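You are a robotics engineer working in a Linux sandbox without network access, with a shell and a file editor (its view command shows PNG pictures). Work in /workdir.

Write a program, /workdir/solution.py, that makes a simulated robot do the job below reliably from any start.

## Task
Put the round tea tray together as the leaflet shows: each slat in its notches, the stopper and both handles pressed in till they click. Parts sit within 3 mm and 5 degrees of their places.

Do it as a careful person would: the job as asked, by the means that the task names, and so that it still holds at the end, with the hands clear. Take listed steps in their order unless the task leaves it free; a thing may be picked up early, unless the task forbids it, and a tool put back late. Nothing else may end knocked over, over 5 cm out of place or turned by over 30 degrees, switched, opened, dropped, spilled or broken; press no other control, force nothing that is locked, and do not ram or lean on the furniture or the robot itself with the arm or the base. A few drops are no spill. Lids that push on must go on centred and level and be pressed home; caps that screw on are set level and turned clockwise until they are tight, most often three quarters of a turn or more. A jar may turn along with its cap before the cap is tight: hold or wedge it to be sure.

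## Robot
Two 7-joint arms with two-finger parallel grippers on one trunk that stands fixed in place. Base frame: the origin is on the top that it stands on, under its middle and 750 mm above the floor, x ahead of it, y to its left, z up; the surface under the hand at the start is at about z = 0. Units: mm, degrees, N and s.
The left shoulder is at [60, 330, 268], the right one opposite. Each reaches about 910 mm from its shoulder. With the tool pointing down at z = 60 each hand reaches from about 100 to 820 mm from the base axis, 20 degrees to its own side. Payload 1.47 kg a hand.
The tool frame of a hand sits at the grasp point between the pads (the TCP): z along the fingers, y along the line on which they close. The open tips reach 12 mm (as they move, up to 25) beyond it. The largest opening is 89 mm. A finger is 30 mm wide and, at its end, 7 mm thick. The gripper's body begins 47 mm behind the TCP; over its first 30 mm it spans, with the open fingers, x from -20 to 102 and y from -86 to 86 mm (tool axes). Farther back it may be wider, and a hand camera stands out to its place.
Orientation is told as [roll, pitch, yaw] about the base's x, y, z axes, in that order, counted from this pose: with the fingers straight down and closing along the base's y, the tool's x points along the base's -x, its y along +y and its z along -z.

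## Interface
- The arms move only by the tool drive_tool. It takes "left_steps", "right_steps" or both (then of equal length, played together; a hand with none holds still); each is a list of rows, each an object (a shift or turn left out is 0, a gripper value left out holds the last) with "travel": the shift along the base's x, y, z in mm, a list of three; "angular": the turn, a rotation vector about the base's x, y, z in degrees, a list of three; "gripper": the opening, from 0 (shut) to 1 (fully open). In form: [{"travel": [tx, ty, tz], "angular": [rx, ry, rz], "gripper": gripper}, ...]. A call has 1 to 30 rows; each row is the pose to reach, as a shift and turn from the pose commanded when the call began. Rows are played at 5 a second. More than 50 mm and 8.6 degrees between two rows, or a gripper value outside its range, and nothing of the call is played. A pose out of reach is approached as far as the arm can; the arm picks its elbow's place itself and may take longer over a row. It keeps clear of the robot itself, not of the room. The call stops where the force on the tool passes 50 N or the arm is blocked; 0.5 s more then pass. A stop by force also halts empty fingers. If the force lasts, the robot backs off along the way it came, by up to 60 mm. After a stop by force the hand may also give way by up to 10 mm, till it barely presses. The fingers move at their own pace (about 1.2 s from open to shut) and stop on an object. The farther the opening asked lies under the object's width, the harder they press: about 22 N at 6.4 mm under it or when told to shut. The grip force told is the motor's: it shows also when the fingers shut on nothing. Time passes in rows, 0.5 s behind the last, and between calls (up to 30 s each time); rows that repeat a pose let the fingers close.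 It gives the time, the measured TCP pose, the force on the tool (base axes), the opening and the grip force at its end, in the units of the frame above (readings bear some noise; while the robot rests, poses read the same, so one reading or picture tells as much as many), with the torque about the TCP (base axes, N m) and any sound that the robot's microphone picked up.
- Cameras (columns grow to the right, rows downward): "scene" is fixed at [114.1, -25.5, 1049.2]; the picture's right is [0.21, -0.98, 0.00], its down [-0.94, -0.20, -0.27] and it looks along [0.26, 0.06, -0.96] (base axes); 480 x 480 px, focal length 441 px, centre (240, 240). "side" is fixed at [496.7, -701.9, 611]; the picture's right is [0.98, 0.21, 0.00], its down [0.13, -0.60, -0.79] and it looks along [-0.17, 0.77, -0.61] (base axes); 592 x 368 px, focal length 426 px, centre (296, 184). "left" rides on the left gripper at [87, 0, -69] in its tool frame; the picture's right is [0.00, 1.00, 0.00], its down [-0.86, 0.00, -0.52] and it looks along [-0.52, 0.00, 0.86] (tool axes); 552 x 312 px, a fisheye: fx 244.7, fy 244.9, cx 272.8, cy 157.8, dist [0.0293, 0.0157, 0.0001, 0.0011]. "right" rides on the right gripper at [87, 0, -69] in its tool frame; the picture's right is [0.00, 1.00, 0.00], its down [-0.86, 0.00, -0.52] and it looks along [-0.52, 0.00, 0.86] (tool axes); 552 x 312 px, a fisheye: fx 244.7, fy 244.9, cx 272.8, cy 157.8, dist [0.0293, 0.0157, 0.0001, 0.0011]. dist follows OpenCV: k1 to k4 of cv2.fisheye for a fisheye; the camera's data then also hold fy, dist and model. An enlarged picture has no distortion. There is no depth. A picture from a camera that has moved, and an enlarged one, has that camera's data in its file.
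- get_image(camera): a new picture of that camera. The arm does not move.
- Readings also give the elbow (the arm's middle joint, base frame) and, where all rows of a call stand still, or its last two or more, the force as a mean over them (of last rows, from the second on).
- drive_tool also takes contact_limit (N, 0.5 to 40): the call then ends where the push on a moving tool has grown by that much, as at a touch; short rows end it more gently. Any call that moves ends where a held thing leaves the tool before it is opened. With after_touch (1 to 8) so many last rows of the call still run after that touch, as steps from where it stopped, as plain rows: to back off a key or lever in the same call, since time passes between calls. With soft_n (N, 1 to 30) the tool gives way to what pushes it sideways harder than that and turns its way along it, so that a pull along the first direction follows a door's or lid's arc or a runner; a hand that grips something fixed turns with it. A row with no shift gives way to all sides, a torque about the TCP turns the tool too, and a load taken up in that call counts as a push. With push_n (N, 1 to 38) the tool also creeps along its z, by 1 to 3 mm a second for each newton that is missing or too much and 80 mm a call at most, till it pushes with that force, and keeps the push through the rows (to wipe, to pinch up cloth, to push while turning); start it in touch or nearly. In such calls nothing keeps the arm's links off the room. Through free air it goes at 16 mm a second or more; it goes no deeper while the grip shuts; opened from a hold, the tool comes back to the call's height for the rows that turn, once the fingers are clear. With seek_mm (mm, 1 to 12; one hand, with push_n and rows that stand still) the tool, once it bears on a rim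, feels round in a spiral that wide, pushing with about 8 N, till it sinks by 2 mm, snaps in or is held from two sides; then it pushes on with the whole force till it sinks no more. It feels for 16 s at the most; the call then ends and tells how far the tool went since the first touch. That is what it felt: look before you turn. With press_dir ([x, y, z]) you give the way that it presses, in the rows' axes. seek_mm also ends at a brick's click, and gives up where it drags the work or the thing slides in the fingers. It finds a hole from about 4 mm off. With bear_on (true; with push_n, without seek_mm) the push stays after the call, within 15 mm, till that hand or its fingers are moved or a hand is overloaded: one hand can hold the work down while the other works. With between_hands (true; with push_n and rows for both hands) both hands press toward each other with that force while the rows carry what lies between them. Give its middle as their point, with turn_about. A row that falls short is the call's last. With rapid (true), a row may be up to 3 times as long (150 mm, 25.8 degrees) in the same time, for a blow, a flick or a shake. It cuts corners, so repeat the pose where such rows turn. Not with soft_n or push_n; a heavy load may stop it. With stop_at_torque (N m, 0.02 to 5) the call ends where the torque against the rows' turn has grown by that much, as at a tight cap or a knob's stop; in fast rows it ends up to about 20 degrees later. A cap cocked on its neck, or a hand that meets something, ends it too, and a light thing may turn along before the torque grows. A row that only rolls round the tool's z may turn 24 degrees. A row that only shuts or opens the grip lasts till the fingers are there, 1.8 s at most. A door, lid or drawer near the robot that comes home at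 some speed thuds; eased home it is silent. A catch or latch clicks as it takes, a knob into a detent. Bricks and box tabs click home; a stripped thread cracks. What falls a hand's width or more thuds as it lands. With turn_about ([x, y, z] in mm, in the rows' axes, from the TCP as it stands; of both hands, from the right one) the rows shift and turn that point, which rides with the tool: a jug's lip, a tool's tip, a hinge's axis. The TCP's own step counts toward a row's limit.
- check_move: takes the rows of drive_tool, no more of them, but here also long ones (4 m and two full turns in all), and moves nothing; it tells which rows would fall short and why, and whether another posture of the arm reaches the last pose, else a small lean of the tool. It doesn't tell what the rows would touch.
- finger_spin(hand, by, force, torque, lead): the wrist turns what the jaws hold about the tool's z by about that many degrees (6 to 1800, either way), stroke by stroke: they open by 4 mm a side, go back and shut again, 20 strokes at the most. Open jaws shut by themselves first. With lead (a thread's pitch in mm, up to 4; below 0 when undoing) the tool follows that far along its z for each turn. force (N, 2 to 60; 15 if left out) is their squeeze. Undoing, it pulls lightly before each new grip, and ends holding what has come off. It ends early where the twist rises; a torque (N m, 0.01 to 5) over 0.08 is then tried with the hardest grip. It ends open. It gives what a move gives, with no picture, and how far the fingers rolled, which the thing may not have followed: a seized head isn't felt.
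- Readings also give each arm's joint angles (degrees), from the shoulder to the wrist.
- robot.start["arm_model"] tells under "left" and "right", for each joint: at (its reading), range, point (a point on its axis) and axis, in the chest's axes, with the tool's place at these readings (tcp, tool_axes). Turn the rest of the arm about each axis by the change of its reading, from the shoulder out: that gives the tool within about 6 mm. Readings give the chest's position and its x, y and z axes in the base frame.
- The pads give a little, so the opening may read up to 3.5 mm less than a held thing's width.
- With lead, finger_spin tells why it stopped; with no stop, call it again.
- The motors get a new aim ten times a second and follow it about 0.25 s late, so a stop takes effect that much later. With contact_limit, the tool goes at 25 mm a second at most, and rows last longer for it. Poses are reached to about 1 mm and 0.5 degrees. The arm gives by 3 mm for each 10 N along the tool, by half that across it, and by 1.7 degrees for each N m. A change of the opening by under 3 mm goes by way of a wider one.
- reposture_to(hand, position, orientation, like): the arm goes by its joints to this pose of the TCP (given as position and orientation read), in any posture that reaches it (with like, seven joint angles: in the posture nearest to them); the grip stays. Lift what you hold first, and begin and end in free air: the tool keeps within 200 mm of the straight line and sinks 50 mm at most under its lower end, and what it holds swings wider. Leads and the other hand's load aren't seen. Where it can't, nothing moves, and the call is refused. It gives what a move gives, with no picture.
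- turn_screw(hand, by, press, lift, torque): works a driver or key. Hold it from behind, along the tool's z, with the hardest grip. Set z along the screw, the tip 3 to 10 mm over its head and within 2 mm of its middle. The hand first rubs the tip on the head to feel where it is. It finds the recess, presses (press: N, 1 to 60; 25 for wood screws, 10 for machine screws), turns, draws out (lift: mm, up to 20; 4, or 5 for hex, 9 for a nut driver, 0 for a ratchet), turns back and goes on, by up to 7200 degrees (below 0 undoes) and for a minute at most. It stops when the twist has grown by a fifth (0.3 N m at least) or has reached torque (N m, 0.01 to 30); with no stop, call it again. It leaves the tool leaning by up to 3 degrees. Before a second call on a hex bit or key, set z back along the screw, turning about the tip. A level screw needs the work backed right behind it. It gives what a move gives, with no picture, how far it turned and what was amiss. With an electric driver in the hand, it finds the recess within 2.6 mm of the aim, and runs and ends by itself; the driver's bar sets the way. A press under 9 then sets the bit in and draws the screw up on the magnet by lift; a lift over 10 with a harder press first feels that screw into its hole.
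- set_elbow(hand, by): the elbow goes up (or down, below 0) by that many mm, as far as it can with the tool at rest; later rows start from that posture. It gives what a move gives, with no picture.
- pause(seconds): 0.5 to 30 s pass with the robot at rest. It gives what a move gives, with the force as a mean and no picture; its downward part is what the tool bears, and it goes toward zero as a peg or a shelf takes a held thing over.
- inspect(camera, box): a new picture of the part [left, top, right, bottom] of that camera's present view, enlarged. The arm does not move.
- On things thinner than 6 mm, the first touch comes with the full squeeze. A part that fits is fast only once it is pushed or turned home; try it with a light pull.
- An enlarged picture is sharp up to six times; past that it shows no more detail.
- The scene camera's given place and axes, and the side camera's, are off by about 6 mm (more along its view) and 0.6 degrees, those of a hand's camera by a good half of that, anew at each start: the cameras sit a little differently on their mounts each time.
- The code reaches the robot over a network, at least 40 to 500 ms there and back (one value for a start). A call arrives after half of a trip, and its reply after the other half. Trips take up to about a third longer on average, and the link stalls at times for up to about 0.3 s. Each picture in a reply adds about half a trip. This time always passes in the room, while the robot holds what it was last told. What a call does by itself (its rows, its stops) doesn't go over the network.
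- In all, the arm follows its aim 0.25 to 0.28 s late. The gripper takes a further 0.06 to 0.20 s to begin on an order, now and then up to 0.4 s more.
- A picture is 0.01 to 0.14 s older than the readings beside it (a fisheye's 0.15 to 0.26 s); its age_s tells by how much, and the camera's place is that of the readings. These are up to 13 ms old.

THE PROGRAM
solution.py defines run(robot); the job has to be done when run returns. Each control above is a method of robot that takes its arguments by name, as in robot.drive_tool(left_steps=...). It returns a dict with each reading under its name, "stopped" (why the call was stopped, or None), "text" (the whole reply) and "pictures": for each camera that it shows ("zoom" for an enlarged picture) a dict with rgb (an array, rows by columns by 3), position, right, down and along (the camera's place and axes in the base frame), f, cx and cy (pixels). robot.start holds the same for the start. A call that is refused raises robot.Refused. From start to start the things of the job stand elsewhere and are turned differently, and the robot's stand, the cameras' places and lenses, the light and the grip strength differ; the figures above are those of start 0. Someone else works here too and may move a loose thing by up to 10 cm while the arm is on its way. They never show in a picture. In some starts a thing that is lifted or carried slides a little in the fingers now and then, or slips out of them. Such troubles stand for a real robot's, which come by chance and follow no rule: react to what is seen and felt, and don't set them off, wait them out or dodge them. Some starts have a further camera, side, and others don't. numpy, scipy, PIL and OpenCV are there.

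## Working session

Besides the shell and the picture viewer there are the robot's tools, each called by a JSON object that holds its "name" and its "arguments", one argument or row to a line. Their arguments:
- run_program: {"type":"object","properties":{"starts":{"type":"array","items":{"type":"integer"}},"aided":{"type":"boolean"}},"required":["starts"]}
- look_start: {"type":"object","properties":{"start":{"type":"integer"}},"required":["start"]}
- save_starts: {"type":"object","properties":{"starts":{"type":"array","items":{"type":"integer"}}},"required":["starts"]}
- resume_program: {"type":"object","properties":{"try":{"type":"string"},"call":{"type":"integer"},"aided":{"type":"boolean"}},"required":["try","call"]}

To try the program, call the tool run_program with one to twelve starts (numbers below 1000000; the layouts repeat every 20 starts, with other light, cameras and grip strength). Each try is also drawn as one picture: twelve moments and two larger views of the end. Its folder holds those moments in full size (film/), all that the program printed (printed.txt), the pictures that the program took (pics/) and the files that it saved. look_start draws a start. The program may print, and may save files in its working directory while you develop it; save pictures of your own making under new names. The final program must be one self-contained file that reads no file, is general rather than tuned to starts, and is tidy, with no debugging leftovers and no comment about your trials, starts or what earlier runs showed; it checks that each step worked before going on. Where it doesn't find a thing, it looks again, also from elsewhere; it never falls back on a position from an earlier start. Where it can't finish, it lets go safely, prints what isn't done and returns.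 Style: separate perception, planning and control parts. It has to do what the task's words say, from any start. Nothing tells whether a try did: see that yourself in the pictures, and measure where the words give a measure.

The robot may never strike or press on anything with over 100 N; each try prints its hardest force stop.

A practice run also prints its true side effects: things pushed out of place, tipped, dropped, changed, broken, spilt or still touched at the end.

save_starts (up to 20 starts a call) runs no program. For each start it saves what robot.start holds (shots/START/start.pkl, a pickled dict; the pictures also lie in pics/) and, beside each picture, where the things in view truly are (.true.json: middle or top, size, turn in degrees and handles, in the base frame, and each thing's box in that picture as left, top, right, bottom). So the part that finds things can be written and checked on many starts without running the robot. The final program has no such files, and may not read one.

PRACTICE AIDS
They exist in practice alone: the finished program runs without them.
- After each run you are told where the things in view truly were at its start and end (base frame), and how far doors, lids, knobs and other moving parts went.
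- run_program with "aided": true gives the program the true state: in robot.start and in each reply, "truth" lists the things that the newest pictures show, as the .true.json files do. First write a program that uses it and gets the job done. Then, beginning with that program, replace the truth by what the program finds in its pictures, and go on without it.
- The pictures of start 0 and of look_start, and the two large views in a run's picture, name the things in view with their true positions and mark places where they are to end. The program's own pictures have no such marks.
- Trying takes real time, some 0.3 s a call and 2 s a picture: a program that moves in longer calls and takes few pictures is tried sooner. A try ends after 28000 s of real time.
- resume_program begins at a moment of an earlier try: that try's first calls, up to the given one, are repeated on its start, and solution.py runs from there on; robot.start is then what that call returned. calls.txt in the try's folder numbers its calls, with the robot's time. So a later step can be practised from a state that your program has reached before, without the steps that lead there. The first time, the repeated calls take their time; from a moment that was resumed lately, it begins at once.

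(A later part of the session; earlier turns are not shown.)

{"name": "run_program", "arguments": {
  "starts": [801,803,805,807,809,811,812,813,815,816,817,819]
}}

```text
start 801: the program ran to its end; ended at 754 s after 426 calls; force stops 0; side effects: none; picture: runs/038_start801/film.png
truly, at the start (base frame, mm): longest dark slat middle [317.0, 230.0, 20.0], turned 0.0 degrees; long pale slat middle [439.0, 324.0, 7.0], turned 1.0 degrees; long pale slat middle [317.0, 288.0, 20.0], turned 0.0 degrees; short dark slat middle [317.0, 201.0, 20.0], turned 0.0 degrees; short dark slat middle [319.0, 164.0, 20.0], turned 7.0 degrees; short pale slat middle [276.0, 383.0, 17.0], turned -15.0 degrees; short pale slat middle [553.0, 203.0, 7.0], turned 70.0 degrees; notched bearer middle [416.0, -227.0, 12.0], turned 90.0 degrees; notched bearer middle [302.0, -206.0, 20.0], turned 0.0 degrees; brass handle middle [342.0, -248.0, 31.0], turned -90.0 degrees; brass handle middle [196.0, -355.0, 22.0], turned -132.0 degrees; red drain stopper middle [167.0, -209.0, 9.0], turned 61.0 degrees; kettle lid middle [506.0, -172.0, 207.0], turned to 80.0 degrees (shut 0.0, open 80.0); kettle lid button middle [502.0, -195.0, 148.0], slid to -0.0 (shut 0.0, open 3.0); electric kettle middle [511.0, -140.0, 74.0], turned -99.0 degrees; stoneware cup middle [469.0, -13.0, 35.0], turned 111.0 degrees
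truly, at the end (base frame, mm): longest dark slat middle [301.0, -2.0, 35.0], turned -90.0 degrees; long pale slat middle [279.0, 0.0, 35.0], turned -90.0 degrees; long pale slat middle [324.0, -1.0, 35.0], turned -90.0 degrees; short dark slat middle [348.0, -1.0, 35.0], turned -89.0 degrees; short dark slat middle [256.0, -1.0, 35.0], turned -90.0 degrees; short pale slat middle [233.0, 0.0, 35.0], turned -90.0 degrees; short pale slat middle [371.0, 0.0, 35.0], turned -89.0 degrees; notched bearer middle [302.0, 26.0, 22.0], turned 0.0 degrees; notched bearer middle [302.0, -26.0, 22.0], turned 0.0 degrees; brass handle middle [302.0, -106.0, 55.0], turned -90.0 degrees; brass handle middle [302.0, 106.0, 55.0], turned -91.0 degrees; red drain stopper middle [302.0, 0.0, 15.0], turned 43.0 degrees; kettle lid middle [506.0, -172.0, 207.0], turned to 80.0 degrees (shut 0.0, open 80.0); kettle lid button middle [502.0, -195.0, 148.0], slid to -0.0 (shut 0.0, open 3.0); mobile phone middle [293.0, 407.0, 5.0], turned -77.0 degrees; bearer board middle [302.0, -232.0, 9.0], turned -90.0 degrees
truly, parts that move: kettle lid turns from 0 (shut) to 80 (open) degrees: 80 at the start, 80 to 80 on the way, 80 at the end; kettle lid button slides from 0 (shut) to 3 (open) mm: -0 at the start, -0 to -0 on the way, -0 at the end; earbud case lid turns from 0 (shut) to 100 (open) degrees: -0 at the start, -0 to -0 on the way, -0 at the end; kettle switch turns from 0 (shut) to 14 (open) degrees: 0 at the start, 0 to 0 on the way, 0 at the end
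The tray is put together.
leant: 0 calls 426 real 1105 cpu 47

start 803: the program ran to its end; ended at 695 s after 401 calls; force stops 0; side effects: none; picture: runs/038_start803/film.png
truly, at the start (base frame, mm): longest dark slat middle [484.0, 262.0, 7.0], turned 87.0 degrees; long pale slat middle [267.0, 172.0, 20.0], turned 0.0 degrees; long pale slat middle [226.0, 319.0, 13.0], turned 13.0 degrees; short dark slat middle [267.0, 201.0, 20.0], turned 0.0 degrees; short dark slat middle [267.0, 259.0, 20.0], turned 0.0 degrees; short pale slat middle [417.0, 191.0, 18.0], turned -148.0 degrees; short pale slat middle [403.0, 296.0, 15.0], turned 179.0 degrees; notched bearer middle [258.0, -164.0, 20.0], turned 1.0 degrees; notched bearer middle [259.0, -200.0, 20.0], turned 1.0 degrees; brass handle middle [300.0, -241.0, 31.0], turned -89.0 degrees; brass handle middle [318.0, -272.0, 30.0], turned -87.0 degrees; red drain stopper middle [151.0, -248.0, 11.0], turned -159.0 degrees; kettle lid middle [456.0, -172.0, 207.0], turned to 80.0 degrees (shut 0.0, open 80.0); kettle lid button middle [452.0, -195.0, 148.0], slid to -0.0 (shut 0.0, open 3.0); stoneware cup middle [418.0, -13.0, 35.0], turned 111.0 degrees; stoneware cup middle [518.0, -13.0, 35.0], turned -23.0 degrees
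truly, at the end (base frame, mm): longest dark slat middle [252.0, 0.0, 35.0], turned 91.0 degrees; long pale slat middle [230.0, 0.0, 35.0], turned -90.0 degrees; long pale slat middle [275.0, -1.0, 35.0], turned -90.0 degrees; short dark slat middle [206.0, 0.0, 35.0], turned -90.0 degrees; short dark slat middle [298.0, 0.0, 35.0], turned -90.0 degrees; short pale slat middle [321.0, 0.0, 35.0], turned 90.0 degrees; short pale slat middle [184.0, 1.0, 35.0], turned 91.0 degrees; notched bearer middle [252.0, 26.0, 22.0], turned 0.0 degrees; notched bearer middle [252.0, -26.0, 22.0], turned 0.0 degrees; brass handle middle [252.0, -106.0, 55.0], turned -90.0 degrees; brass handle middle [252.0, 106.0, 55.0], turned -89.0 degrees; red drain stopper middle [252.0, 0.0, 15.0], turned 16.0 degrees; kettle lid middle [456.0, -172.0, 207.0], turned to 80.0 degrees (shut 0.0, open 80.0); kettle lid button middle [452.0, -195.0, 148.0], slid to -0.0 (shut 0.0, open 3.0); mobile phone middle [263.0, 379.0, 5.0], turned -84.0 degrees; earbud case lid middle [382.0, 446.0, 20.0], turned to -0.0 degrees (shut 0.0, open 100.0)
truly, parts that move: kettle lid turns from 0 (shut) to 80 (open) degrees: 80 at the start, 80 to 80 on the way, 80 at the end; kettle lid button slides from 0 (shut) to 3 (open) mm: -0 at the start, -0 to -0 on the way, -0 at the end; earbud case lid turns from 0 (shut) to 100 (open) degrees: -0 at the start, -0 to -0 on the way, -0 at the end; kettle switch turns from 0 (shut) to 14 (open) degrees: 0 at the start, 0 to 0 on the way, 0 at the end
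The tray is put together.
leant: 0 calls 401 real 1045 cpu 45

start 805: the program ran to its end; ended at 702 s after 442 calls; force stops 0; side effects: none; picture: runs/038_start805/film.png
truly, at the start (base frame, mm): longest dark slat middle [267.0, 280.0, 20.0], turned 0.0 degrees; long pale slat middle [267.0, 222.0, 20.0], turned 0.0 degrees; long pale slat middle [267.0, 338.0, 20.0], turned 0.0 degrees; short dark slat middle [267.0, 251.0, 20.0], turned 0.0 degrees; short dark slat middle [221.0, 438.0, 17.0], turned -30.0 degrees; short pale slat middle [388.0, 253.0, 20.0], turned -117.0 degrees; short pale slat middle [480.0, 236.0, 12.0], turned 118.0 degrees; notched bearer middle [230.0, -116.0, 20.0], turned 9.0 degrees; notched bearer middle [170.0, -177.0, 20.0], turned -172.0 degrees; brass handle middle [225.0, -260.0, 10.0], turned -39.0 degrees; brass handle middle [181.0, -311.0, 22.0], turned 39.0 degrees; red drain stopper middle [323.0, -281.0, 11.0], turned -53.0 degrees; kettle lid middle [456.0, -122.0, 207.0], turned to 80.0 degrees (shut 0.0, open 80.0); kettle lid button middle [452.0, -145.0, 148.0], slid to -0.0 (shut 0.0, open 3.0); bottle cap middle [650.0, 523.0, 174.0], turned -52.0 degrees; electric kettle middle [461.0, -90.0, 74.0], turned -99.0 degrees
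truly, at the end (base frame, mm): longest dark slat middle [252.0, 50.0, 35.0], turned -91.0 degrees; long pale slat middle [275.0, 50.0, 35.0], turned -90.0 degrees; long pale slat middle [229.0, 50.0, 35.0], turned -90.0 degrees; short dark slat middle [298.0, 50.0, 35.0], turned -90.0 degrees; short dark slat middle [206.0, 50.0, 35.0], turned -91.0 degrees; short pale slat middle [321.0, 51.0, 35.0], turned 90.0 degrees; short pale slat middle [183.0, 50.0, 35.0], turned 90.0 degrees; notched bearer middle [252.0, 76.0, 22.0], turned 0.0 degrees; notched bearer middle [252.0, 24.0, 22.0], turned -180.0 degrees; brass handle middle [252.0, 156.0, 55.0], turned -90.0 degrees; brass handle middle [252.0, -56.0, 55.0], turned 90.0 degrees; red drain stopper middle [252.0, 50.0, 15.0], turned 169.0 degrees; kettle lid middle [456.0, -122.0, 207.0], turned to 80.0 degrees (shut 0.0, open 80.0); kettle lid button middle [452.0, -145.0, 148.0], slid to -0.0 (shut 0.0, open 3.0); slat board middle [312.0, 280.0, 7.0], turned -90.0 degrees; cleaning cloth middle [345.0, -411.0, 5.0]
truly, parts that move: kettle lid turns from 0 (shut) to 80 (open) degrees: 80 at the start, 80 to 80 on the way, 80 at the end; kettle lid button slides from 0 (shut) to 3 (open) mm: -0 at the start, -0 to -0 on the way, -0 at the end; kettle switch turns from 0 (shut) to 14 (open) degrees: 0 at the start, 0 to 0 on the way, 0 at the end; earbud case lid turns from 0 (shut) to 100 (open) degrees: -0 at the start, -0 to -0 on the way, -0 at the end
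The tray is put together.
leant: 0 calls 442 real 1171 cpu 51

start 807: the program ran to its end; ended at 913 s after 590 calls; force stops 0; side effects: none; picture: runs/038_start807/film.png
truly, at the start (base frame, mm): longest dark slat middle [317.0, 330.0, 20.0], turned 0.0 degrees; long pale slat middle [183.0, 312.0, 7.0], turned -97.0 degrees; long pale slat middle [317.0, 388.0, 20.0], turned 0.0 degrees; short dark slat middle [210.0, 448.0, 7.0], turned -2.0 degrees; short dark slat middle [317.0, 359.0, 20.0], turned 0.0 degrees; short pale slat middle [494.0, 362.0, 19.0], turned -157.0 degrees; short pale slat middle [519.0, 300.0, 15.0], turned -172.0 degrees; notched bearer middle [250.0, -41.0, 12.0], turned -1.0 degrees; notched bearer middle [317.0, -118.0, 20.0], turned 4.0 degrees; brass handle middle [222.0, -205.0, 9.0], turned -148.0 degrees; brass handle middle [391.0, -194.0, 30.0], turned 97.0 degrees; red drain stopper middle [305.0, -194.0, 19.0], turned -53.0 degrees; kettle lid middle [506.0, -72.0, 207.0], turned to 80.0 degrees (shut 0.0, open 80.0); kettle lid button middle [502.0, -95.0, 148.0], slid to -0.0 (shut 0.0, open 3.0); stoneware cup middle [469.0, 87.0, 35.0], turned 111.0 degrees; electric kettle middle [511.0, -40.0, 74.0], turned -99.0 degrees
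truly, at the end (base frame, mm): longest dark slat middle [300.0, 100.0, 35.0], turned -90.0 degrees; long pale slat middle [277.0, 100.0, 35.0], turned 90.0 degrees; long pale slat middle [323.0, 99.0, 35.0], turned -89.0 degrees; short dark slat middle [345.0, 100.0, 35.0], turned -90.0 degrees; short dark slat middle [254.0, 100.0, 35.0], turned -89.0 degrees; short pale slat middle [231.0, 100.0, 35.0], turned 90.0 degrees; short pale slat middle [369.0, 100.0, 35.0], turned 91.0 degrees; notched bearer middle [300.0, 74.0, 22.0], turned 0.0 degrees; notched bearer middle [300.0, 126.0, 22.0], turned 0.0 degrees; brass handle middle [301.0, -6.0, 55.0], turned -90.0 degrees; brass handle middle [302.0, 206.0, 55.0], turned 89.0 degrees; red drain stopper middle [302.0, 100.0, 15.0], turned -26.0 degrees; slat board middle [362.0, 330.0, 7.0], turned -90.0 degrees; cleaning cloth middle [395.0, -361.0, 5.0]; kettle lid middle [506.0, -72.0, 207.0], turned to 80.0 degrees (shut 0.0, open 80.0); kettle lid button middle [502.0, -95.0, 148.0], slid to -0.0 (shut 0.0, open 3.0)
truly, parts that move: kettle lid turns from 0 (shut) to 80 (open) degrees: 80 at the start, 80 to 80 on the way, 80 at the end; kettle lid button slides from 0 (shut) to 3 (open) mm: -0 at the start, -0 to -0 on the way, -0 at the end; kettle switch turns from 0 (shut) to 14 (open) degrees: 0 at the start, 0 to 0 on the way, 0 at the end; earbud case lid turns from 0 (shut) to 100 (open) degrees: -0 at the start, -0 to -0 on the way, -0 at the end
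short dark slat: it slipped out of the fingers
handle: it was not made out in the fingers
The tray is put together.
leant: 0 calls 590 real 1444 cpu 86

start 809: the program ran to its end; ended at 688 s after 434 calls; force stops 0; side effects: none; picture: runs/038_start809/film.png
truly, at the start (base frame, mm): longest dark slat middle [316.0, 185.0, 20.0], turned -1.0 degrees; long pale slat middle [315.0, 127.0, 20.0], turned -1.0 degrees; long pale slat middle [229.0, 290.0, 19.0], turned 141.0 degrees; short dark slat middle [316.0, 156.0, 20.0], turned -1.0 degrees; short dark slat middle [316.0, 214.0, 20.0], turned -1.0 degrees; short pale slat middle [343.0, 373.0, 13.0], turned 11.0 degrees; short pale slat middle [566.0, 171.0, 7.0], turned 123.0 degrees; notched bearer middle [287.0, -301.0, 20.0], turned 94.0 degrees; notched bearer middle [201.0, -345.0, 12.0], turned -77.0 degrees; brass handle middle [389.0, -327.0, 30.0], turned -170.0 degrees; brass handle middle [512.0, -332.0, 22.0], turned 5.0 degrees; red drain stopper middle [385.0, -256.0, 19.0], turned 6.0 degrees; kettle lid middle [506.0, -222.0, 207.0], turned to 80.0 degrees (shut 0.0, open 80.0); kettle lid button middle [502.0, -245.0, 148.0], slid to -0.0 (shut 0.0, open 3.0); electric kettle middle [511.0, -190.0, 74.0], turned -99.0 degrees; stoneware cup middle [468.0, -63.0, 35.0], turned 111.0 degrees
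truly, at the end (base frame, mm): longest dark slat middle [302.0, -51.0, 35.0], turned -91.0 degrees; long pale slat middle [279.0, -50.0, 35.0], turned -91.0 degrees; long pale slat middle [324.0, -51.0, 35.0], turned 89.0 degrees; short dark slat middle [256.0, -50.0, 35.0], turned -91.0 degrees; short dark slat middle [347.0, -50.0, 35.0], turned -91.0 degrees; short pale slat middle [232.0, -51.0, 35.0], turned -92.0 degrees; short pale slat middle [370.0, -51.0, 35.0], turned 88.0 degrees; notched bearer middle [301.0, -77.0, 22.0], turned 0.0 degrees; notched bearer middle [302.0, -24.0, 22.0], turned -180.0 degrees; brass handle middle [302.0, 56.0, 55.0], turned -89.0 degrees; brass handle middle [302.0, -156.0, 55.0], turned 91.0 degrees; red drain stopper middle [302.0, -50.0, 15.0], turned -4.0 degrees; kettle lid middle [506.0, -222.0, 207.0], turned to 80.0 degrees (shut 0.0, open 80.0); kettle lid button middle [502.0, -245.0, 148.0], slid to -0.0 (shut 0.0, open 3.0); bearer board middle [299.0, -281.0, 9.0], turned -85.0 degrees; mobile phone middle [229.0, 364.0, 5.0], turned -71.0 degrees
truly, parts that move: kettle lid turns from 0 (shut) to 80 (open) degrees: 80 at the start, 80 to 80 on the way, 80 at the end; kettle lid button slides from 0 (shut) to 3 (open) mm: -0 at the start, -0 to -0 on the way, -0 at the end; kettle switch turns from 0 (shut) to 14 (open) degrees: 0 at the start, 0 to 0 on the way, 0 at the end; earbud case lid turns from 0 (shut) to 100 (open) degrees: -0 at the start, -0 to -0 on the way, -0 at the end; top desk drawer slides from 0 (shut) to 360 (open) mm: 0 at the start, 0 to 0 on the way, 0 at the end
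The tray is put together.
leant: 0 calls 434 real 1068 cpu 48

start 811: the program ran to its end; ended at 771 s after 488 calls; force stops 0; side effects: none; picture: runs/038_start811/film.png
truly, at the start (base frame, mm): longest dark slat middle [304.0, 240.0, 20.0], turned -2.0 degrees; long pale slat middle [302.0, 182.0, 20.0], turned -2.0 degrees; long pale slat middle [232.0, 360.0, 17.0], turned 51.0 degrees; short dark slat middle [422.0, 321.0, 13.0], turned 167.0 degrees; short dark slat middle [323.0, 341.0, 17.0], turned -84.0 degrees; short pale slat middle [434.0, 235.0, 20.0], turned -92.0 degrees; short pale slat middle [497.0, 205.0, 15.0], turned -157.0 degrees; notched bearer middle [283.0, -167.0, 20.0], turned -4.0 degrees; notched bearer middle [281.0, -203.0, 20.0], turned -4.0 degrees; brass handle middle [220.0, -391.0, 22.0], turned 80.0 degrees; brass handle middle [450.0, -260.0, 22.0], turned 81.0 degrees; red drain stopper middle [334.0, -342.0, 9.0], turned 1.0 degrees; kettle lid middle [506.0, -172.0, 207.0], turned to 80.0 degrees (shut 0.0, open 80.0); kettle lid button middle [502.0, -195.0, 148.0], slid to -0.0 (shut 0.0, open 3.0); earbud case lid middle [432.0, 446.0, 20.0], turned to -0.0 degrees (shut 0.0, open 100.0); slat board middle [349.0, 238.0, 7.0], turned -92.0 degrees
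truly, at the end (base frame, mm): longest dark slat middle [302.0, 0.0, 35.0], turned -91.0 degrees; long pale slat middle [324.0, 0.0, 35.0], turned -91.0 degrees; long pale slat middle [279.0, 0.0, 35.0], turned -91.0 degrees; short dark slat middle [348.0, 0.0, 35.0], turned 89.0 degrees; short dark slat middle [255.0, 0.0, 35.0], turned -91.0 degrees; short pale slat middle [232.0, 0.0, 35.0], turned -91.0 degrees; short pale slat middle [371.0, 1.0, 35.0], turned -90.0 degrees; notched bearer middle [301.0, -26.0, 22.0], turned 0.0 degrees; notched bearer middle [302.0, 26.0, 22.0], turned 0.0 degrees; brass handle middle [302.0, 106.0, 55.0], turned 90.0 degrees; brass handle middle [302.0, -106.0, 55.0], turned 90.0 degrees; red drain stopper middle [302.0, 0.0, 15.0], turned -45.0 degrees; kettle lid middle [506.0, -172.0, 207.0], turned to 80.0 degrees (shut 0.0, open 80.0); kettle lid button middle [502.0, -195.0, 148.0], slid to -0.0 (shut 0.0, open 3.0); mobile phone middle [305.0, 389.0, 5.0], turned -86.0 degrees; slat board middle [349.0, 238.0, 7.0], turned -92.0 degrees
truly, parts that move: kettle lid turns from 0 (shut) to 80 (open) degrees: 80 at the start, 80 to 80 on the way, 80 at the end; kettle lid button slides from 0 (shut) to 3 (open) mm: -0 at the start, -0 to -0 on the way, -0 at the end; earbud case lid turns from 0 (shut) to 100 (open) degrees: -0 at the start, -0 to -0 on the way, -0 at the end; kettle switch turns from 0 (shut) to 14 (open) degrees: 0 at the start, 0 to 0 on the way, 0 at the end
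stopper: the fingers met something on the way down
stopper: it cannot be fitted from this grip
The tray is put together.
leant: 0 calls 488 real 1247 cpu 59

start 812: the program ran to its end; ended at 808 s after 507 calls; force stops 0; side effects: none; picture: runs/038_start812/film.png
truly, at the start (base frame, mm): longest dark slat middle [267.0, 280.0, 20.0], turned 0.0 degrees; long pale slat middle [266.0, 214.0, 20.0], turned 167.0 degrees; long pale slat middle [267.0, 338.0, 20.0], turned 0.0 degrees; short dark slat middle [321.0, 399.0, 17.0], turned -148.0 degrees; short dark slat middle [267.0, 309.0, 20.0], turned 0.0 degrees; short pale slat middle [510.0, 231.0, 7.0], turned 164.0 degrees; short pale slat middle [444.0, 372.0, 7.0], turned 178.0 degrees; notched bearer middle [247.0, -109.0, 20.0], turned 1.0 degrees; notched bearer middle [210.0, -175.0, 18.0], turned 0.0 degrees; brass handle middle [352.0, -198.0, 10.0], turned 10.0 degrees; brass handle middle [154.0, -309.0, 22.0], turned 47.0 degrees; red drain stopper middle [157.0, -239.0, 19.0], turned 8.0 degrees; kettle lid button middle [452.0, -145.0, 148.0], slid to -0.0 (shut 0.0, open 3.0); kettle lid middle [456.0, -122.0, 207.0], turned to 80.0 degrees (shut 0.0, open 80.0); leather tray middle [584.0, -511.0, 11.0], turned -89.0 degrees; kettle switch middle [451.0, -151.0, 16.0], turned to 0.0 degrees (shut 0.0, open 14.0)
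truly, at the end (base frame, mm): longest dark slat middle [251.0, 49.0, 35.0], turned -89.0 degrees; long pale slat middle [274.0, 50.0, 35.0], turned 91.0 degrees; long pale slat middle [228.0, 48.0, 35.0], turned -88.0 degrees; short dark slat middle [205.0, 49.0, 35.0], turned 91.0 degrees; short dark slat middle [296.0, 51.0, 35.0], turned -89.0 degrees; short pale slat middle [320.0, 50.0, 35.0], turned -89.0 degrees; short pale slat middle [182.0, 50.0, 35.0], turned 91.0 degrees; notched bearer middle [250.0, 76.0, 22.0], turned 0.0 degrees; notched bearer middle [251.0, 24.0, 22.0], turned -180.0 degrees; brass handle middle [252.0, -56.0, 55.0], turned -90.0 degrees; brass handle middle [252.0, 156.0, 55.0], turned 89.0 degrees; kettle lid middle [456.0, -122.0, 207.0], turned to 80.0 degrees (shut 0.0, open 80.0); kettle lid button middle [452.0, -145.0, 148.0], slid to -0.0 (shut 0.0, open 3.0); slat board middle [312.0, 280.0, 7.0], turned -90.0 degrees; cleaning cloth middle [345.0, -411.0, 5.0]; mobile phone middle [263.0, 429.0, 5.0], turned -84.0 degrees
truly, parts that move: kettle lid button slides from 0 (shut) to 3 (open) mm: -0 at the start, -0 to -0 on the way, -0 at the end; kettle lid turns from 0 (shut) to 80 (open) degrees: 80 at the start, 80 to 80 on the way, 80 at the end; kettle switch turns from 0 (shut) to 14 (open) degrees: 0 at the start, 0 to 0 on the way, 0 at the end; earbud case lid turns from 0 (shut) to 100 (open) degrees: -0 at the start, -0 to -0 on the way, -0 at the end
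The tray is put together.
leant: 0 calls 505 real 1244 cpu 60

start 813: the program ran to its end; ended at 890 s after 504 calls; force stops 0; side effects: none; picture: runs/038_start813/film.png
truly, at the start (base frame, mm): longest dark slat middle [162.0, 182.0, 15.0], turned 179.0 degrees; long pale slat middle [267.0, 122.0, 20.0], turned 0.0 degrees; long pale slat middle [327.0, 299.0, 7.0], turned -176.0 degrees; short dark slat middle [248.0, 368.0, 17.0], turned 22.0 degrees; short dark slat middle [267.0, 209.0, 20.0], turned 0.0 degrees; short pale slat middle [485.0, 183.0, 7.0], turned 103.0 degrees; short pale slat middle [364.0, 178.0, 15.0], turned -95.0 degrees; notched bearer middle [213.0, -186.0, 9.0], turned -14.0 degrees; notched bearer middle [160.0, -412.0, 17.0], turned 86.0 degrees; brass handle middle [422.0, -336.0, 22.0], turned 9.0 degrees; brass handle middle [328.0, -359.0, 27.0], turned 37.0 degrees; red drain stopper middle [285.0, -285.0, 19.0], turned 121.0 degrees; kettle lid middle [456.0, -222.0, 207.0], turned to 80.0 degrees (shut 0.0, open 80.0); bottle cap middle [650.0, 423.0, 174.0], turned -52.0 degrees; kettle lid button middle [452.0, -245.0, 148.0], slid to -0.0 (shut 0.0, open 3.0); earbud case lid middle [382.0, 396.0, 20.0], turned to -0.0 degrees (shut 0.0, open 100.0)
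truly, at the end (base frame, mm): longest dark slat middle [253.0, -50.0, 35.0], turned 90.0 degrees; long pale slat middle [276.0, -50.0, 35.0], turned -90.0 degrees; long pale slat middle [230.0, -50.0, 35.0], turned 90.0 degrees; short dark slat middle [208.0, -51.0, 35.0], turned -90.0 degrees; short dark slat middle [299.0, -50.0, 35.0], turned -90.0 degrees; short pale slat middle [322.0, -51.0, 35.0], turned 90.0 degrees; short pale slat middle [184.0, -50.0, 35.0], turned -90.0 degrees; notched bearer middle [253.0, -77.0, 22.0], turned 0.0 degrees; notched bearer middle [253.0, -24.0, 22.0], turned -180.0 degrees; brass handle middle [252.0, 55.0, 55.0], turned 91.0 degrees; brass handle middle [252.0, -157.0, 55.0], turned 90.0 degrees; red drain stopper middle [252.0, -51.0, 15.0], turned -179.0 degrees; kettle lid middle [456.0, -222.0, 207.0], turned to 80.0 degrees (shut 0.0, open 80.0); kettle lid button middle [452.0, -245.0, 148.0], slid to -0.0 (shut 0.0, open 3.0); earbud case lid middle [382.0, 396.0, 20.0], turned to -0.0 degrees (shut 0.0, open 100.0); bearer board middle [252.0, -282.0, 9.0], turned -90.0 degrees
truly, parts that move: kettle lid turns from 0 (shut) to 80 (open) degrees: 80 at the start, 80 to 80 on the way, 80 at the end; kettle lid button slides from 0 (shut) to 3 (open) mm: -0 at the start, -0 to -0 on the way, -0 at the end; earbud case lid turns from 0 (shut) to 100 (open) degrees: -0 at the start, -0 to -0 on the way, -0 at the end; kettle switch turns from 0 (shut) to 14 (open) degrees: 0 at the start, 0 to 0 on the way, 0 at the end
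long pale slat: the fingers met something on the way down
The tray is put together.
leant: 0 calls 504 real 1333 cpu 67

start 815: the program ran to its end; ended at 757 s after 447 calls; force stops 0; side effects: none; picture: runs/038_start815/film.png
truly, at the start (base frame, mm): longest dark slat middle [317.0, 180.0, 20.0], turned 0.0 degrees; long pale slat middle [248.0, 111.0, 18.0], turned 21.0 degrees; long pale slat middle [221.0, 290.0, 13.0], turned 124.0 degrees; short dark slat middle [375.0, 301.0, 18.0], turned -107.0 degrees; short dark slat middle [317.0, 209.0, 20.0], turned 0.0 degrees; short pale slat middle [548.0, 184.0, 7.0], turned 93.0 degrees; short pale slat middle [446.0, 268.0, 14.0], turned 115.0 degrees; notched bearer middle [296.0, -203.0, 20.0], turned -2.0 degrees; notched bearer middle [295.0, -239.0, 20.0], turned -2.0 degrees; brass handle middle [302.0, -279.0, 30.0], turned -73.0 degrees; brass handle middle [184.0, -276.0, 10.0], turned -180.0 degrees; red drain stopper middle [435.0, -321.0, 11.0], turned 117.0 degrees; kettle lid middle [506.0, -222.0, 207.0], turned to 80.0 degrees (shut 0.0, open 80.0); stoneware cup middle [468.0, -63.0, 35.0], turned 111.0 degrees; stoneware cup middle [469.0, 25.0, 35.0], turned 44.0 degrees; kettle lid button middle [502.0, -245.0, 148.0], slid to -0.0 (shut 0.0, open 3.0)
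truly, at the end (base frame, mm): longest dark slat middle [302.0, -51.0, 35.0], turned -90.0 degrees; long pale slat middle [279.0, -51.0, 35.0], turned -91.0 degrees; long pale slat middle [324.0, -50.0, 35.0], turned 89.0 degrees; short dark slat middle [255.0, -51.0, 35.0], turned 89.0 degrees; short dark slat middle [348.0, -51.0, 35.0], turned -91.0 degrees; short pale slat middle [371.0, -50.0, 35.0], turned 89.0 degrees; short pale slat middle [232.0, -50.0, 35.0], turned 89.0 degrees; notched bearer middle [301.0, -76.0, 22.0], turned 0.0 degrees; notched bearer middle [301.0, -24.0, 22.0], turned 0.0 degrees; brass handle middle [302.0, 56.0, 55.0], turned -90.0 degrees; brass handle middle [302.0, -156.0, 55.0], turned -91.0 degrees; red drain stopper middle [302.0, -50.0, 15.0], turned -164.0 degrees; kettle lid middle [506.0, -222.0, 207.0], turned to 80.0 degrees (shut 0.0, open 80.0); kettle lid button middle [502.0, -245.0, 148.0], slid to -0.0 (shut 0.0, open 3.0); mobile phone middle [313.0, 329.0, 5.0], turned -84.0 degrees; bearer board middle [295.0, -265.0, 9.0], turned -92.0 degrees
truly, parts that move: kettle lid turns from 0 (shut) to 80 (open) degrees: 80 at the start, 80 to 80 on the way, 80 at the end; kettle lid button slides from 0 (shut) to 3 (open) mm: -0 at the start, -0 to -0 on the way, -0 at the end; earbud case lid turns from 0 (shut) to 100 (open) degrees: -0 at the start, -0 to -0 on the way, -0 at the end; kettle switch turns from 0 (shut) to 14 (open) degrees: 0 at the start, 0 to 0 on the way, 0 at the end
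handle: it cannot be fitted from this grip
The tray is put together.
leant: 0 calls 447 real 1148 cpu 55

start 816: the program ran to its end; ended at 971 s after 586 calls; force stops 0; side effects: none; picture: runs/038_start816/film.png
truly, at the start (base frame, mm): longest dark slat middle [442.0, 249.0, 15.0], turned -10.0 degrees; long pale slat middle [221.0, 227.0, 20.0], turned -11.0 degrees; long pale slat middle [242.0, 403.0, 17.0], turned 110.0 degrees; short dark slat middle [234.0, 271.0, 20.0], turned 172.0 degrees; short dark slat middle [467.0, 207.0, 15.0], turned -177.0 degrees; short pale slat middle [354.0, 377.0, 17.0], turned -99.0 degrees; short pale slat middle [444.0, 320.0, 15.0], turned -42.0 degrees; notched bearer middle [274.0, -160.0, 20.0], turned 6.0 degrees; notched bearer middle [278.0, -196.0, 20.0], turned 6.0 degrees; brass handle middle [360.0, -291.0, 16.0], turned 96.0 degrees; brass handle middle [455.0, -291.0, 22.0], turned -15.0 degrees; red drain stopper middle [301.0, -345.0, 11.0], turned -5.0 degrees; kettle lid middle [506.0, -172.0, 207.0], turned to 80.0 degrees (shut 0.0, open 80.0); earbud case lid middle [432.0, 446.0, 20.0], turned to -0.0 degrees (shut 0.0, open 100.0); kettle lid button middle [502.0, -195.0, 148.0], slid to -0.0 (shut 0.0, open 3.0); earbud case middle [432.0, 446.0, 7.0], turned -66.0 degrees
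truly, at the end (base frame, mm): longest dark slat middle [302.0, -1.0, 35.0], turned 91.0 degrees; long pale slat middle [325.0, 0.0, 35.0], turned -89.0 degrees; long pale slat middle [279.0, -1.0, 35.0], turned 91.0 degrees; short dark slat middle [256.0, 0.0, 35.0], turned 91.0 degrees; short dark slat middle [348.0, -1.0, 35.0], turned 90.0 degrees; short pale slat middle [233.0, 0.0, 35.0], turned 91.0 degrees; short pale slat middle [371.0, -2.0, 35.0], turned -89.0 degrees; notched bearer middle [302.0, 26.0, 22.0], turned 0.0 degrees; notched bearer middle [302.0, -26.0, 22.0], turned 0.0 degrees; brass handle middle [302.0, -106.0, 55.0], turned 90.0 degrees; brass handle middle [302.0, 106.0, 55.0], turned 91.0 degrees; red drain stopper middle [302.0, 0.0, 15.0], turned 55.0 degrees; kettle lid middle [506.0, -172.0, 207.0], turned to 80.0 degrees (shut 0.0, open 80.0); kettle lid button middle [502.0, -195.0, 148.0], slid to -0.0 (shut 0.0, open 3.0); slat board middle [321.0, 263.0, 7.0], turned -97.0 degrees; mobile phone middle [292.0, 417.0, 5.0], turned -91.0 degrees
truly, parts that move: kettle lid turns from 0 (shut) to 80 (open) degrees: 80 at the start, 80 to 80 on the way, 80 at the end; earbud case lid turns from 0 (shut) to 100 (open) degrees: -0 at the start, -0 to -0 on the way, -0 at the end; kettle lid button slides from 0 (shut) to 3 (open) mm: -0 at the start, -0 to -0 on the way, -0 at the end; kettle switch turns from 0 (shut) to 14 (open) degrees: 0 at the start, 0 to 0 on the way, 0 at the end
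handle: it was not made out in the fingers
The tray is put together.
leant: 0 calls 586 real 1468 cpu 89

start 817: the program ran to its end; ended at 724 s after 477 calls; force stops 0; side effects: none; picture: runs/038_start817/film.png
truly, at the start (base frame, mm): longest dark slat middle [317.0, 180.0, 20.0], turned 0.0 degrees; long pale slat middle [265.0, 65.0, 7.0], turned -6.0 degrees; long pale slat middle [317.0, 238.0, 20.0], turned 0.0 degrees; short dark slat middle [543.0, 243.0, 7.0], turned -103.0 degrees; short dark slat middle [317.0, 209.0, 20.0], turned 0.0 degrees; short pale slat middle [379.0, 300.0, 12.0], turned 120.0 degrees; short pale slat middle [302.0, 300.0, 17.0], turned -71.0 degrees; notched bearer middle [302.0, -220.0, 20.0], turned 0.0 degrees; notched bearer middle [332.0, -194.0, 12.0], turned 177.0 degrees; brass handle middle [236.0, -291.0, 30.0], turned 88.0 degrees; brass handle middle [420.0, -337.0, 10.0], turned 124.0 degrees; red drain stopper middle [219.0, -408.0, 11.0], turned 79.0 degrees; kettle lid middle [506.0, -222.0, 207.0], turned to 80.0 degrees (shut 0.0, open 80.0); stoneware cup middle [468.0, -63.0, 35.0], turned 111.0 degrees; slat board middle [362.0, 180.0, 7.0], turned -90.0 degrees; stoneware cup middle [469.0, 25.0, 35.0], turned 44.0 degrees
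truly, at the end (base frame, mm): longest dark slat middle [301.0, -50.0, 35.0], turned -92.0 degrees; long pale slat middle [278.0, -50.0, 35.0], turned -92.0 degrees; long pale slat middle [324.0, -51.0, 35.0], turned -92.0 degrees; short dark slat middle [255.0, -50.0, 35.0], turned 88.0 degrees; short dark slat middle [347.0, -49.0, 35.0], turned -92.0 degrees; short pale slat middle [370.0, -50.0, 35.0], turned 89.0 degrees; short pale slat middle [232.0, -51.0, 35.0], turned -92.0 degrees; notched bearer middle [302.0, -24.0, 22.0], turned 0.0 degrees; notched bearer middle [300.0, -76.0, 22.0], turned 180.0 degrees; brass handle middle [301.0, -156.0, 55.0], turned 90.0 degrees; brass handle middle [301.0, 56.0, 55.0], turned 90.0 degrees; red drain stopper middle [301.0, -50.0, 15.0], turned -34.0 degrees; kettle lid middle [506.0, -222.0, 207.0], turned to 80.0 degrees (shut 0.0, open 80.0); kettle lid button middle [502.0, -245.0, 148.0], slid to -0.0 (shut 0.0, open 3.0); mobile phone middle [280.0, 332.0, 5.0], turned -89.0 degrees; bearer board middle [303.0, -282.0, 9.0], turned -89.0 degrees
truly, parts that move: kettle lid turns from 0 (shut) to 80 (open) degrees: 80 at the start, 80 to 80 on the way, 80 at the end; earbud case lid turns from 0 (shut) to 100 (open) degrees: -0 at the start, -0 to -0 on the way, -0 at the end; kettle lid button slides from 0 (shut) to 3 (open) mm: -0 at the start, -0 to -0 on the way, -0 at the end; kettle switch turns from 0 (shut) to 14 (open) degrees: 0 at the start, 0 to 0 on the way, 0 at the end
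The tray is put together.
leant: 0 calls 477 real 1210 cpu 62

start 819: the program ran to its end; ended at 634 s after 411 calls; force stops 0; side effects: none; picture: runs/038_start819/film.png
truly, at the start (base frame, mm): longest dark slat middle [319.0, 229.0, 20.0], turned 0.0 degrees; long pale slat middle [319.0, 171.0, 20.0], turned 0.0 degrees; long pale slat middle [396.0, 300.0, 19.0], turned 5.0 degrees; short dark slat middle [319.0, 200.0, 20.0], turned 0.0 degrees; short dark slat middle [232.0, 322.0, 16.0], turned 94.0 degrees; short pale slat middle [325.0, 378.0, 17.0], turned 26.0 degrees; short pale slat middle [544.0, 215.0, 11.0], turned 134.0 degrees; notched bearer middle [290.0, -240.0, 20.0], turned -93.0 degrees; notched bearer middle [278.0, -136.0, 12.0], turned 179.0 degrees; brass handle middle [233.0, -245.0, 30.0], turned -135.0 degrees; brass handle middle [396.0, -333.0, 10.0], turned 66.0 degrees; red drain stopper middle [258.0, -191.0, 18.0], turned 113.0 degrees; kettle lid middle [506.0, -172.0, 207.0], turned to 80.0 degrees (shut 0.0, open 80.0); kettle lid button middle [502.0, -195.0, 148.0], slid to -0.0 (shut 0.0, open 3.0); stoneware cup middle [468.0, -13.0, 35.0], turned 111.0 degrees; slat board middle [364.0, 229.0, 7.0], turned -90.0 degrees
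truly, at the end (base frame, mm): longest dark slat middle [304.0, -1.0, 35.0], turned -91.0 degrees; long pale slat middle [280.0, 0.0, 35.0], turned -91.0 degrees; long pale slat middle [326.0, 0.0, 35.0], turned -91.0 degrees; short dark slat middle [349.0, 0.0, 35.0], turned -90.0 degrees; short dark slat middle [258.0, 1.0, 35.0], turned 90.0 degrees; short pale slat middle [373.0, 1.0, 35.0], turned -89.0 degrees; short pale slat middle [234.0, 0.0, 35.0], turned -90.0 degrees; notched bearer middle [304.0, 25.0, 22.0], turned 179.0 degrees; notched bearer middle [303.0, -27.0, 22.0], turned 180.0 degrees; brass handle middle [302.0, -107.0, 55.0], turned -89.0 degrees; brass handle middle [302.0, 105.0, 55.0], turned 90.0 degrees; red drain stopper middle [302.0, -1.0, 15.0], turned -67.0 degrees; kettle lid middle [506.0, -172.0, 207.0], turned to 80.0 degrees (shut 0.0, open 80.0); kettle lid button middle [502.0, -195.0, 148.0], slid to -0.0 (shut 0.0, open 3.0); mobile phone middle [305.0, 403.0, 5.0], turned -63.0 degrees; bearer board middle [302.0, -232.0, 9.0], turned -90.0 degrees
truly, parts that move: kettle lid turns from 0 (shut) to 80 (open) degrees: 80 at the start, 80 to 80 on the way, 80 at the end; kettle lid button slides from 0 (shut) to 3 (open) mm: -0 at the start, -0 to -0 on the way, -0 at the end; earbud case lid turns from 0 (shut) to 100 (open) degrees: -0 at the start, -0 to -0 on the way, -0 at the end; kettle switch turns from 0 (shut) to 14 (open) degrees: 0 at the start, 0 to 0 on the way, 0 at the end
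The tray is put together.
leant: 0 calls 411 real 1079 cpu 46
```

```bash
cd /workdir; diff -rq src src_038; for r in runs/038_*; do echo $r snaps $(grep -a -c "'heard': '[^']*snap" $r/log.txt) pops $(grep -a -c "'heard': '[^']*pop" $r/log.txt) thud $(grep -a -c "'heard': '[^']*thud" $r/log.txt) maxdev $(grep -a -o "dev [0-9]*" $r/log.txt | cut -d' ' -f2 | sort -n | tail -1) refused $(grep -a -c REFUSED $r/log.txt); done; for r in 807 816; do grep -a -B28 -A3 "SETBACK examine" runs/038_start$r/log.txt | grep -a -v "  Q " | cut -c1-190; echo; done
```

```text
runs/038_start801 snaps 3 pops 0 thud 0 maxdev 18 refused 0
runs/038_start803 snaps 3 pops 0 thud 0 maxdev 11 refused 0
runs/038_start805 snaps 3 pops 0 thud 0 maxdev 11 refused 0
runs/038_start807 snaps 3 pops 0 thud 0 maxdev 11 refused 0
runs/038_start809 snaps 3 pops 0 thud 0 maxdev 19 refused 0
runs/038_start811 snaps 3 pops 0 thud 0 maxdev 19 refused 0
runs/038_start812 snaps 3 pops 0 thud 0 maxdev 10 refused 2
runs/038_start813 snaps 3 pops 0 thud 0 maxdev 14 refused 0
runs/038_start815 snaps 3 pops 0 thud 0 maxdev 8 refused 0
runs/038_start816 snaps 3 pops 0 thud 0 maxdev 28 refused 0
runs/038_start817 snaps 3 pops 0 thud 0 maxdev 21 refused 0
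runs/038_start819 snaps 3 pops 0 thud 0 maxdev 12 refused 0
  #414 t=628 drive r (5, array([ -0.5,   0.3, -31.2]), '') {'contact_limit': 5} -> [400.1, -193.6, 70.9] F [1.1, 0.3, -0.4] o 17.0 g 0.1  
  #415 t=630 drive r (11, array([ -0.2,   0.1, -14. ]), '') {'contact_limit': 3} -> [400.2, -193.7, 56.1] F [-0.2, 0.6, 0.4] o 17.0 g 0.0  
  #416 t=632 drive r (2, array([], dtype=float64), 0.0)  -> [400.2, -193.7, 56.1] F [1.2, -0.3, 1.0] o 8.2 g 25.7  
  #417 t=634 drive r (8, array([0., 0., 9.]), '') {'contact_limit': 8} -> [398.5, -193.9, 65.1] F [-0.2, -1.2, -0.2] o 8.2 g 25.7  
  #418 t=637 drive r (7, array([ 0. ,  0. , 46.3]), '') {'contact_limit': 8} -> [399.5, -194.8, 113.1] F [0.8, 0.9, -0.6] o 8.2 g 26.2  
== secure [real 1029 cpu 55]
== line_up right handle[  0.  106.1  55.3] [real 1029 cpu 55]
  #419 t=638 repos l   -> [329.9, 419.6, 398.4] F [0.3, 0.0, 0.4] o 16.1 g 0.1  
  #420 t=640 repos r   -> [399.2, -195.4, 320.2] F [0.0, -0.2, -0.3] o 8.2 g 25.6  
  #421 t=642 repos r   -> [311.2, 204.7, 320.2] F [1.3, 0.3, -0.8] o 8.2 g 26.3  
  #422 t=644 repos r   -> [310.7, 205.4, 111.4] F [1.0, 0.1, 1.1] o 8.2 g 26.3  
  #423 t=644 inspe r  {'box': [120, 0, 432, 312]}  
== examine right  [real 1044 cpu 55]
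 measure_held [423] handle [312.7 205.8  82.2] yaw -1.3 pitch 12.3 roll 0.8 s 0.55 l 103 0.1s
 check_held [] handle [303.7 205.4  86.6] yaw -0.0 pitch -0.1 roll 0.1 s 0.27 l 43 0.0s
  #424 t=646 repos l   -> [369.2, 293.6, 212.6] F [0.4, 0.3, -0.1] o 16.1 g 0.1  
  #425 t=646 inspe l  {'box': [228, 91, 314, 186]}  
  #426 t=648 repos l   -> [368.8, 293.2, 240.4] F [-0.6, -0.4, -0.4] o 16.1 g 0.1  
  #427 t=650 repos l   -> [455.8, 39.9, 286.4] F [-0.4, -0.3, -0.7] o 16.1 g 0.1  
  #428 t=650 inspe l  {'box': [243, 108, 298, 171]}  
 measure_held [423, 425, 428] handle [307.4 205.5  80.1] yaw 0.0 pitch 9.8 roll 0.7 s 0.31 l 125 0.4s
   SETBACK examine Misheld it was not made out in the fingers
   SETBACK line_up Misheld it was not made out in the fingers
== recover  [real 1061 cpu 56]
== put_down right [real 1061 cpu 56]

  #487 t=791 repos r   -> [366.0, -206.8, 320.1] F [0.1, -0.4, -0.3] o 20.1 g 0.1  
  #488 t=792 repos r   -> [365.2, -207.4, 93.8] F [-0.4, -0.7, -0.7] o 20.1 g 0.0  
  #489 t=792 check r (6, array([  6.7, -52.5, -55.9]), '')  -> [365.2, -207.4, 93.8] F [-0.4, -0.7, -0.7] o 20.1 g 0.0  {'every row is in reach': ''}
== grasp right T [ 372.7 -259.4   38.2] yaw -174.2 pitch -1.4 roll -136.6 grip (11, 3.0, array([-37.7,   0. , -17. ])) handle[ 359.4 -291.1   15.4]   [real 1219 cpu 73]
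  #490 t=792 inspe r  {'box': [228, 61, 320, 193]}  
 fit in grasp [490] handle [ 359.5 -292.4   15.1] yaw -83.2 pitch -28.4 roll 90.6 s 0.69 l 217 from [ 359.4 -291.1   15.4] yaw -83.4 pitch -28.6 roll 91.6
 fit in grasp [482, 484, 490] handle [ 359.5 -291.3   15.6] yaw -83.6 pitch -28.6 roll 90.6 s 0.69 l 241 from [ 359.4 -291.1   15.4] yaw -83.4 pitch -28.6 roll 91.6
  #491 t=796 drive r (8, array([  5.6, -43.2, -45.5]), '') {'contact_limit': 5} -> [371.2, -249.6, 49.3] F [-0.1, 0.6, -0.5] o 20.1 g 0.0  
  #492 t=799 drive r (11, array([  1.2,  -9.6, -10.2]), '') {'contact_limit': 3} -> [373.6, -261.1, 39.6] F [-0.3, -0.3, -0.4] o 20.1 g 0.1  
  #493 t=801 drive r (2, array([], dtype=float64), 0.0)  -> [373.5, -261.0, 39.5] F [-0.2, -0.5, 0.0] o 10.7 g 28.1  
  #494 t=803 drive r (8, array([0., 0., 9.]), '') {'contact_limit': 8} -> [372.8, -259.9, 47.6] F [0.4, 0.5, -0.5] o 10.7 g 28.0  
  #495 t=806 drive r (8, array([ 0. ,  0. , 55.8]), '') {'contact_limit': 8} -> [374.0, -259.3, 102.8] F [0.6, 0.2, 0.2] o 10.7 g 27.6  
== secure [real 1234 cpu 73]
== line_up right handle[   0.  -106.1   55.3] [real 1234 cpu 73]
== pass_over right handle[   0.  -106.1   55.3] [real 1234 cpu 73]
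  #496 t=807 drive l (2, array([], dtype=float64), 0.19101123595505617)  -> [310.6, 329.4, 337.7] F [0.1, -0.2, 0.2] o 16.5 g 0.1  
  #497 t=809 repos r   -> [262.1, -109.1, 170.2] F [-0.1, -1.1, -0.5] o 10.7 g 28.1  
  #498 t=812 repos r   -> [289.7, -38.4, 143.7] F [0.2, 0.2, -1.1] o 10.7 g 28.2  
  #499 t=814 repos l   -> [290.0, 82.9, 201.2] F [-0.6, 0.3, 0.5] o 16.5 g 0.0  
  #500 t=814 inspe r  {'box': [198, 78, 343, 276]}  
  #501 t=814 inspe l  {'box': [230, 74, 313, 218]}  
== examine right  [real 1248 cpu 73]
 measure_held [500, 501] handle [286.7   2.9 140.6] yaw 100.3 pitch -25.2 roll 5.4 s 0.36 l 159 0.3s
   SETBACK examine Misheld it was not made out in the fingers
   SETBACK pass_over Misheld it was not made out in the fingers
   SETBACK line_up Misheld it was not made out in the fingers
== recover  [real 1248 cpu 73]
```

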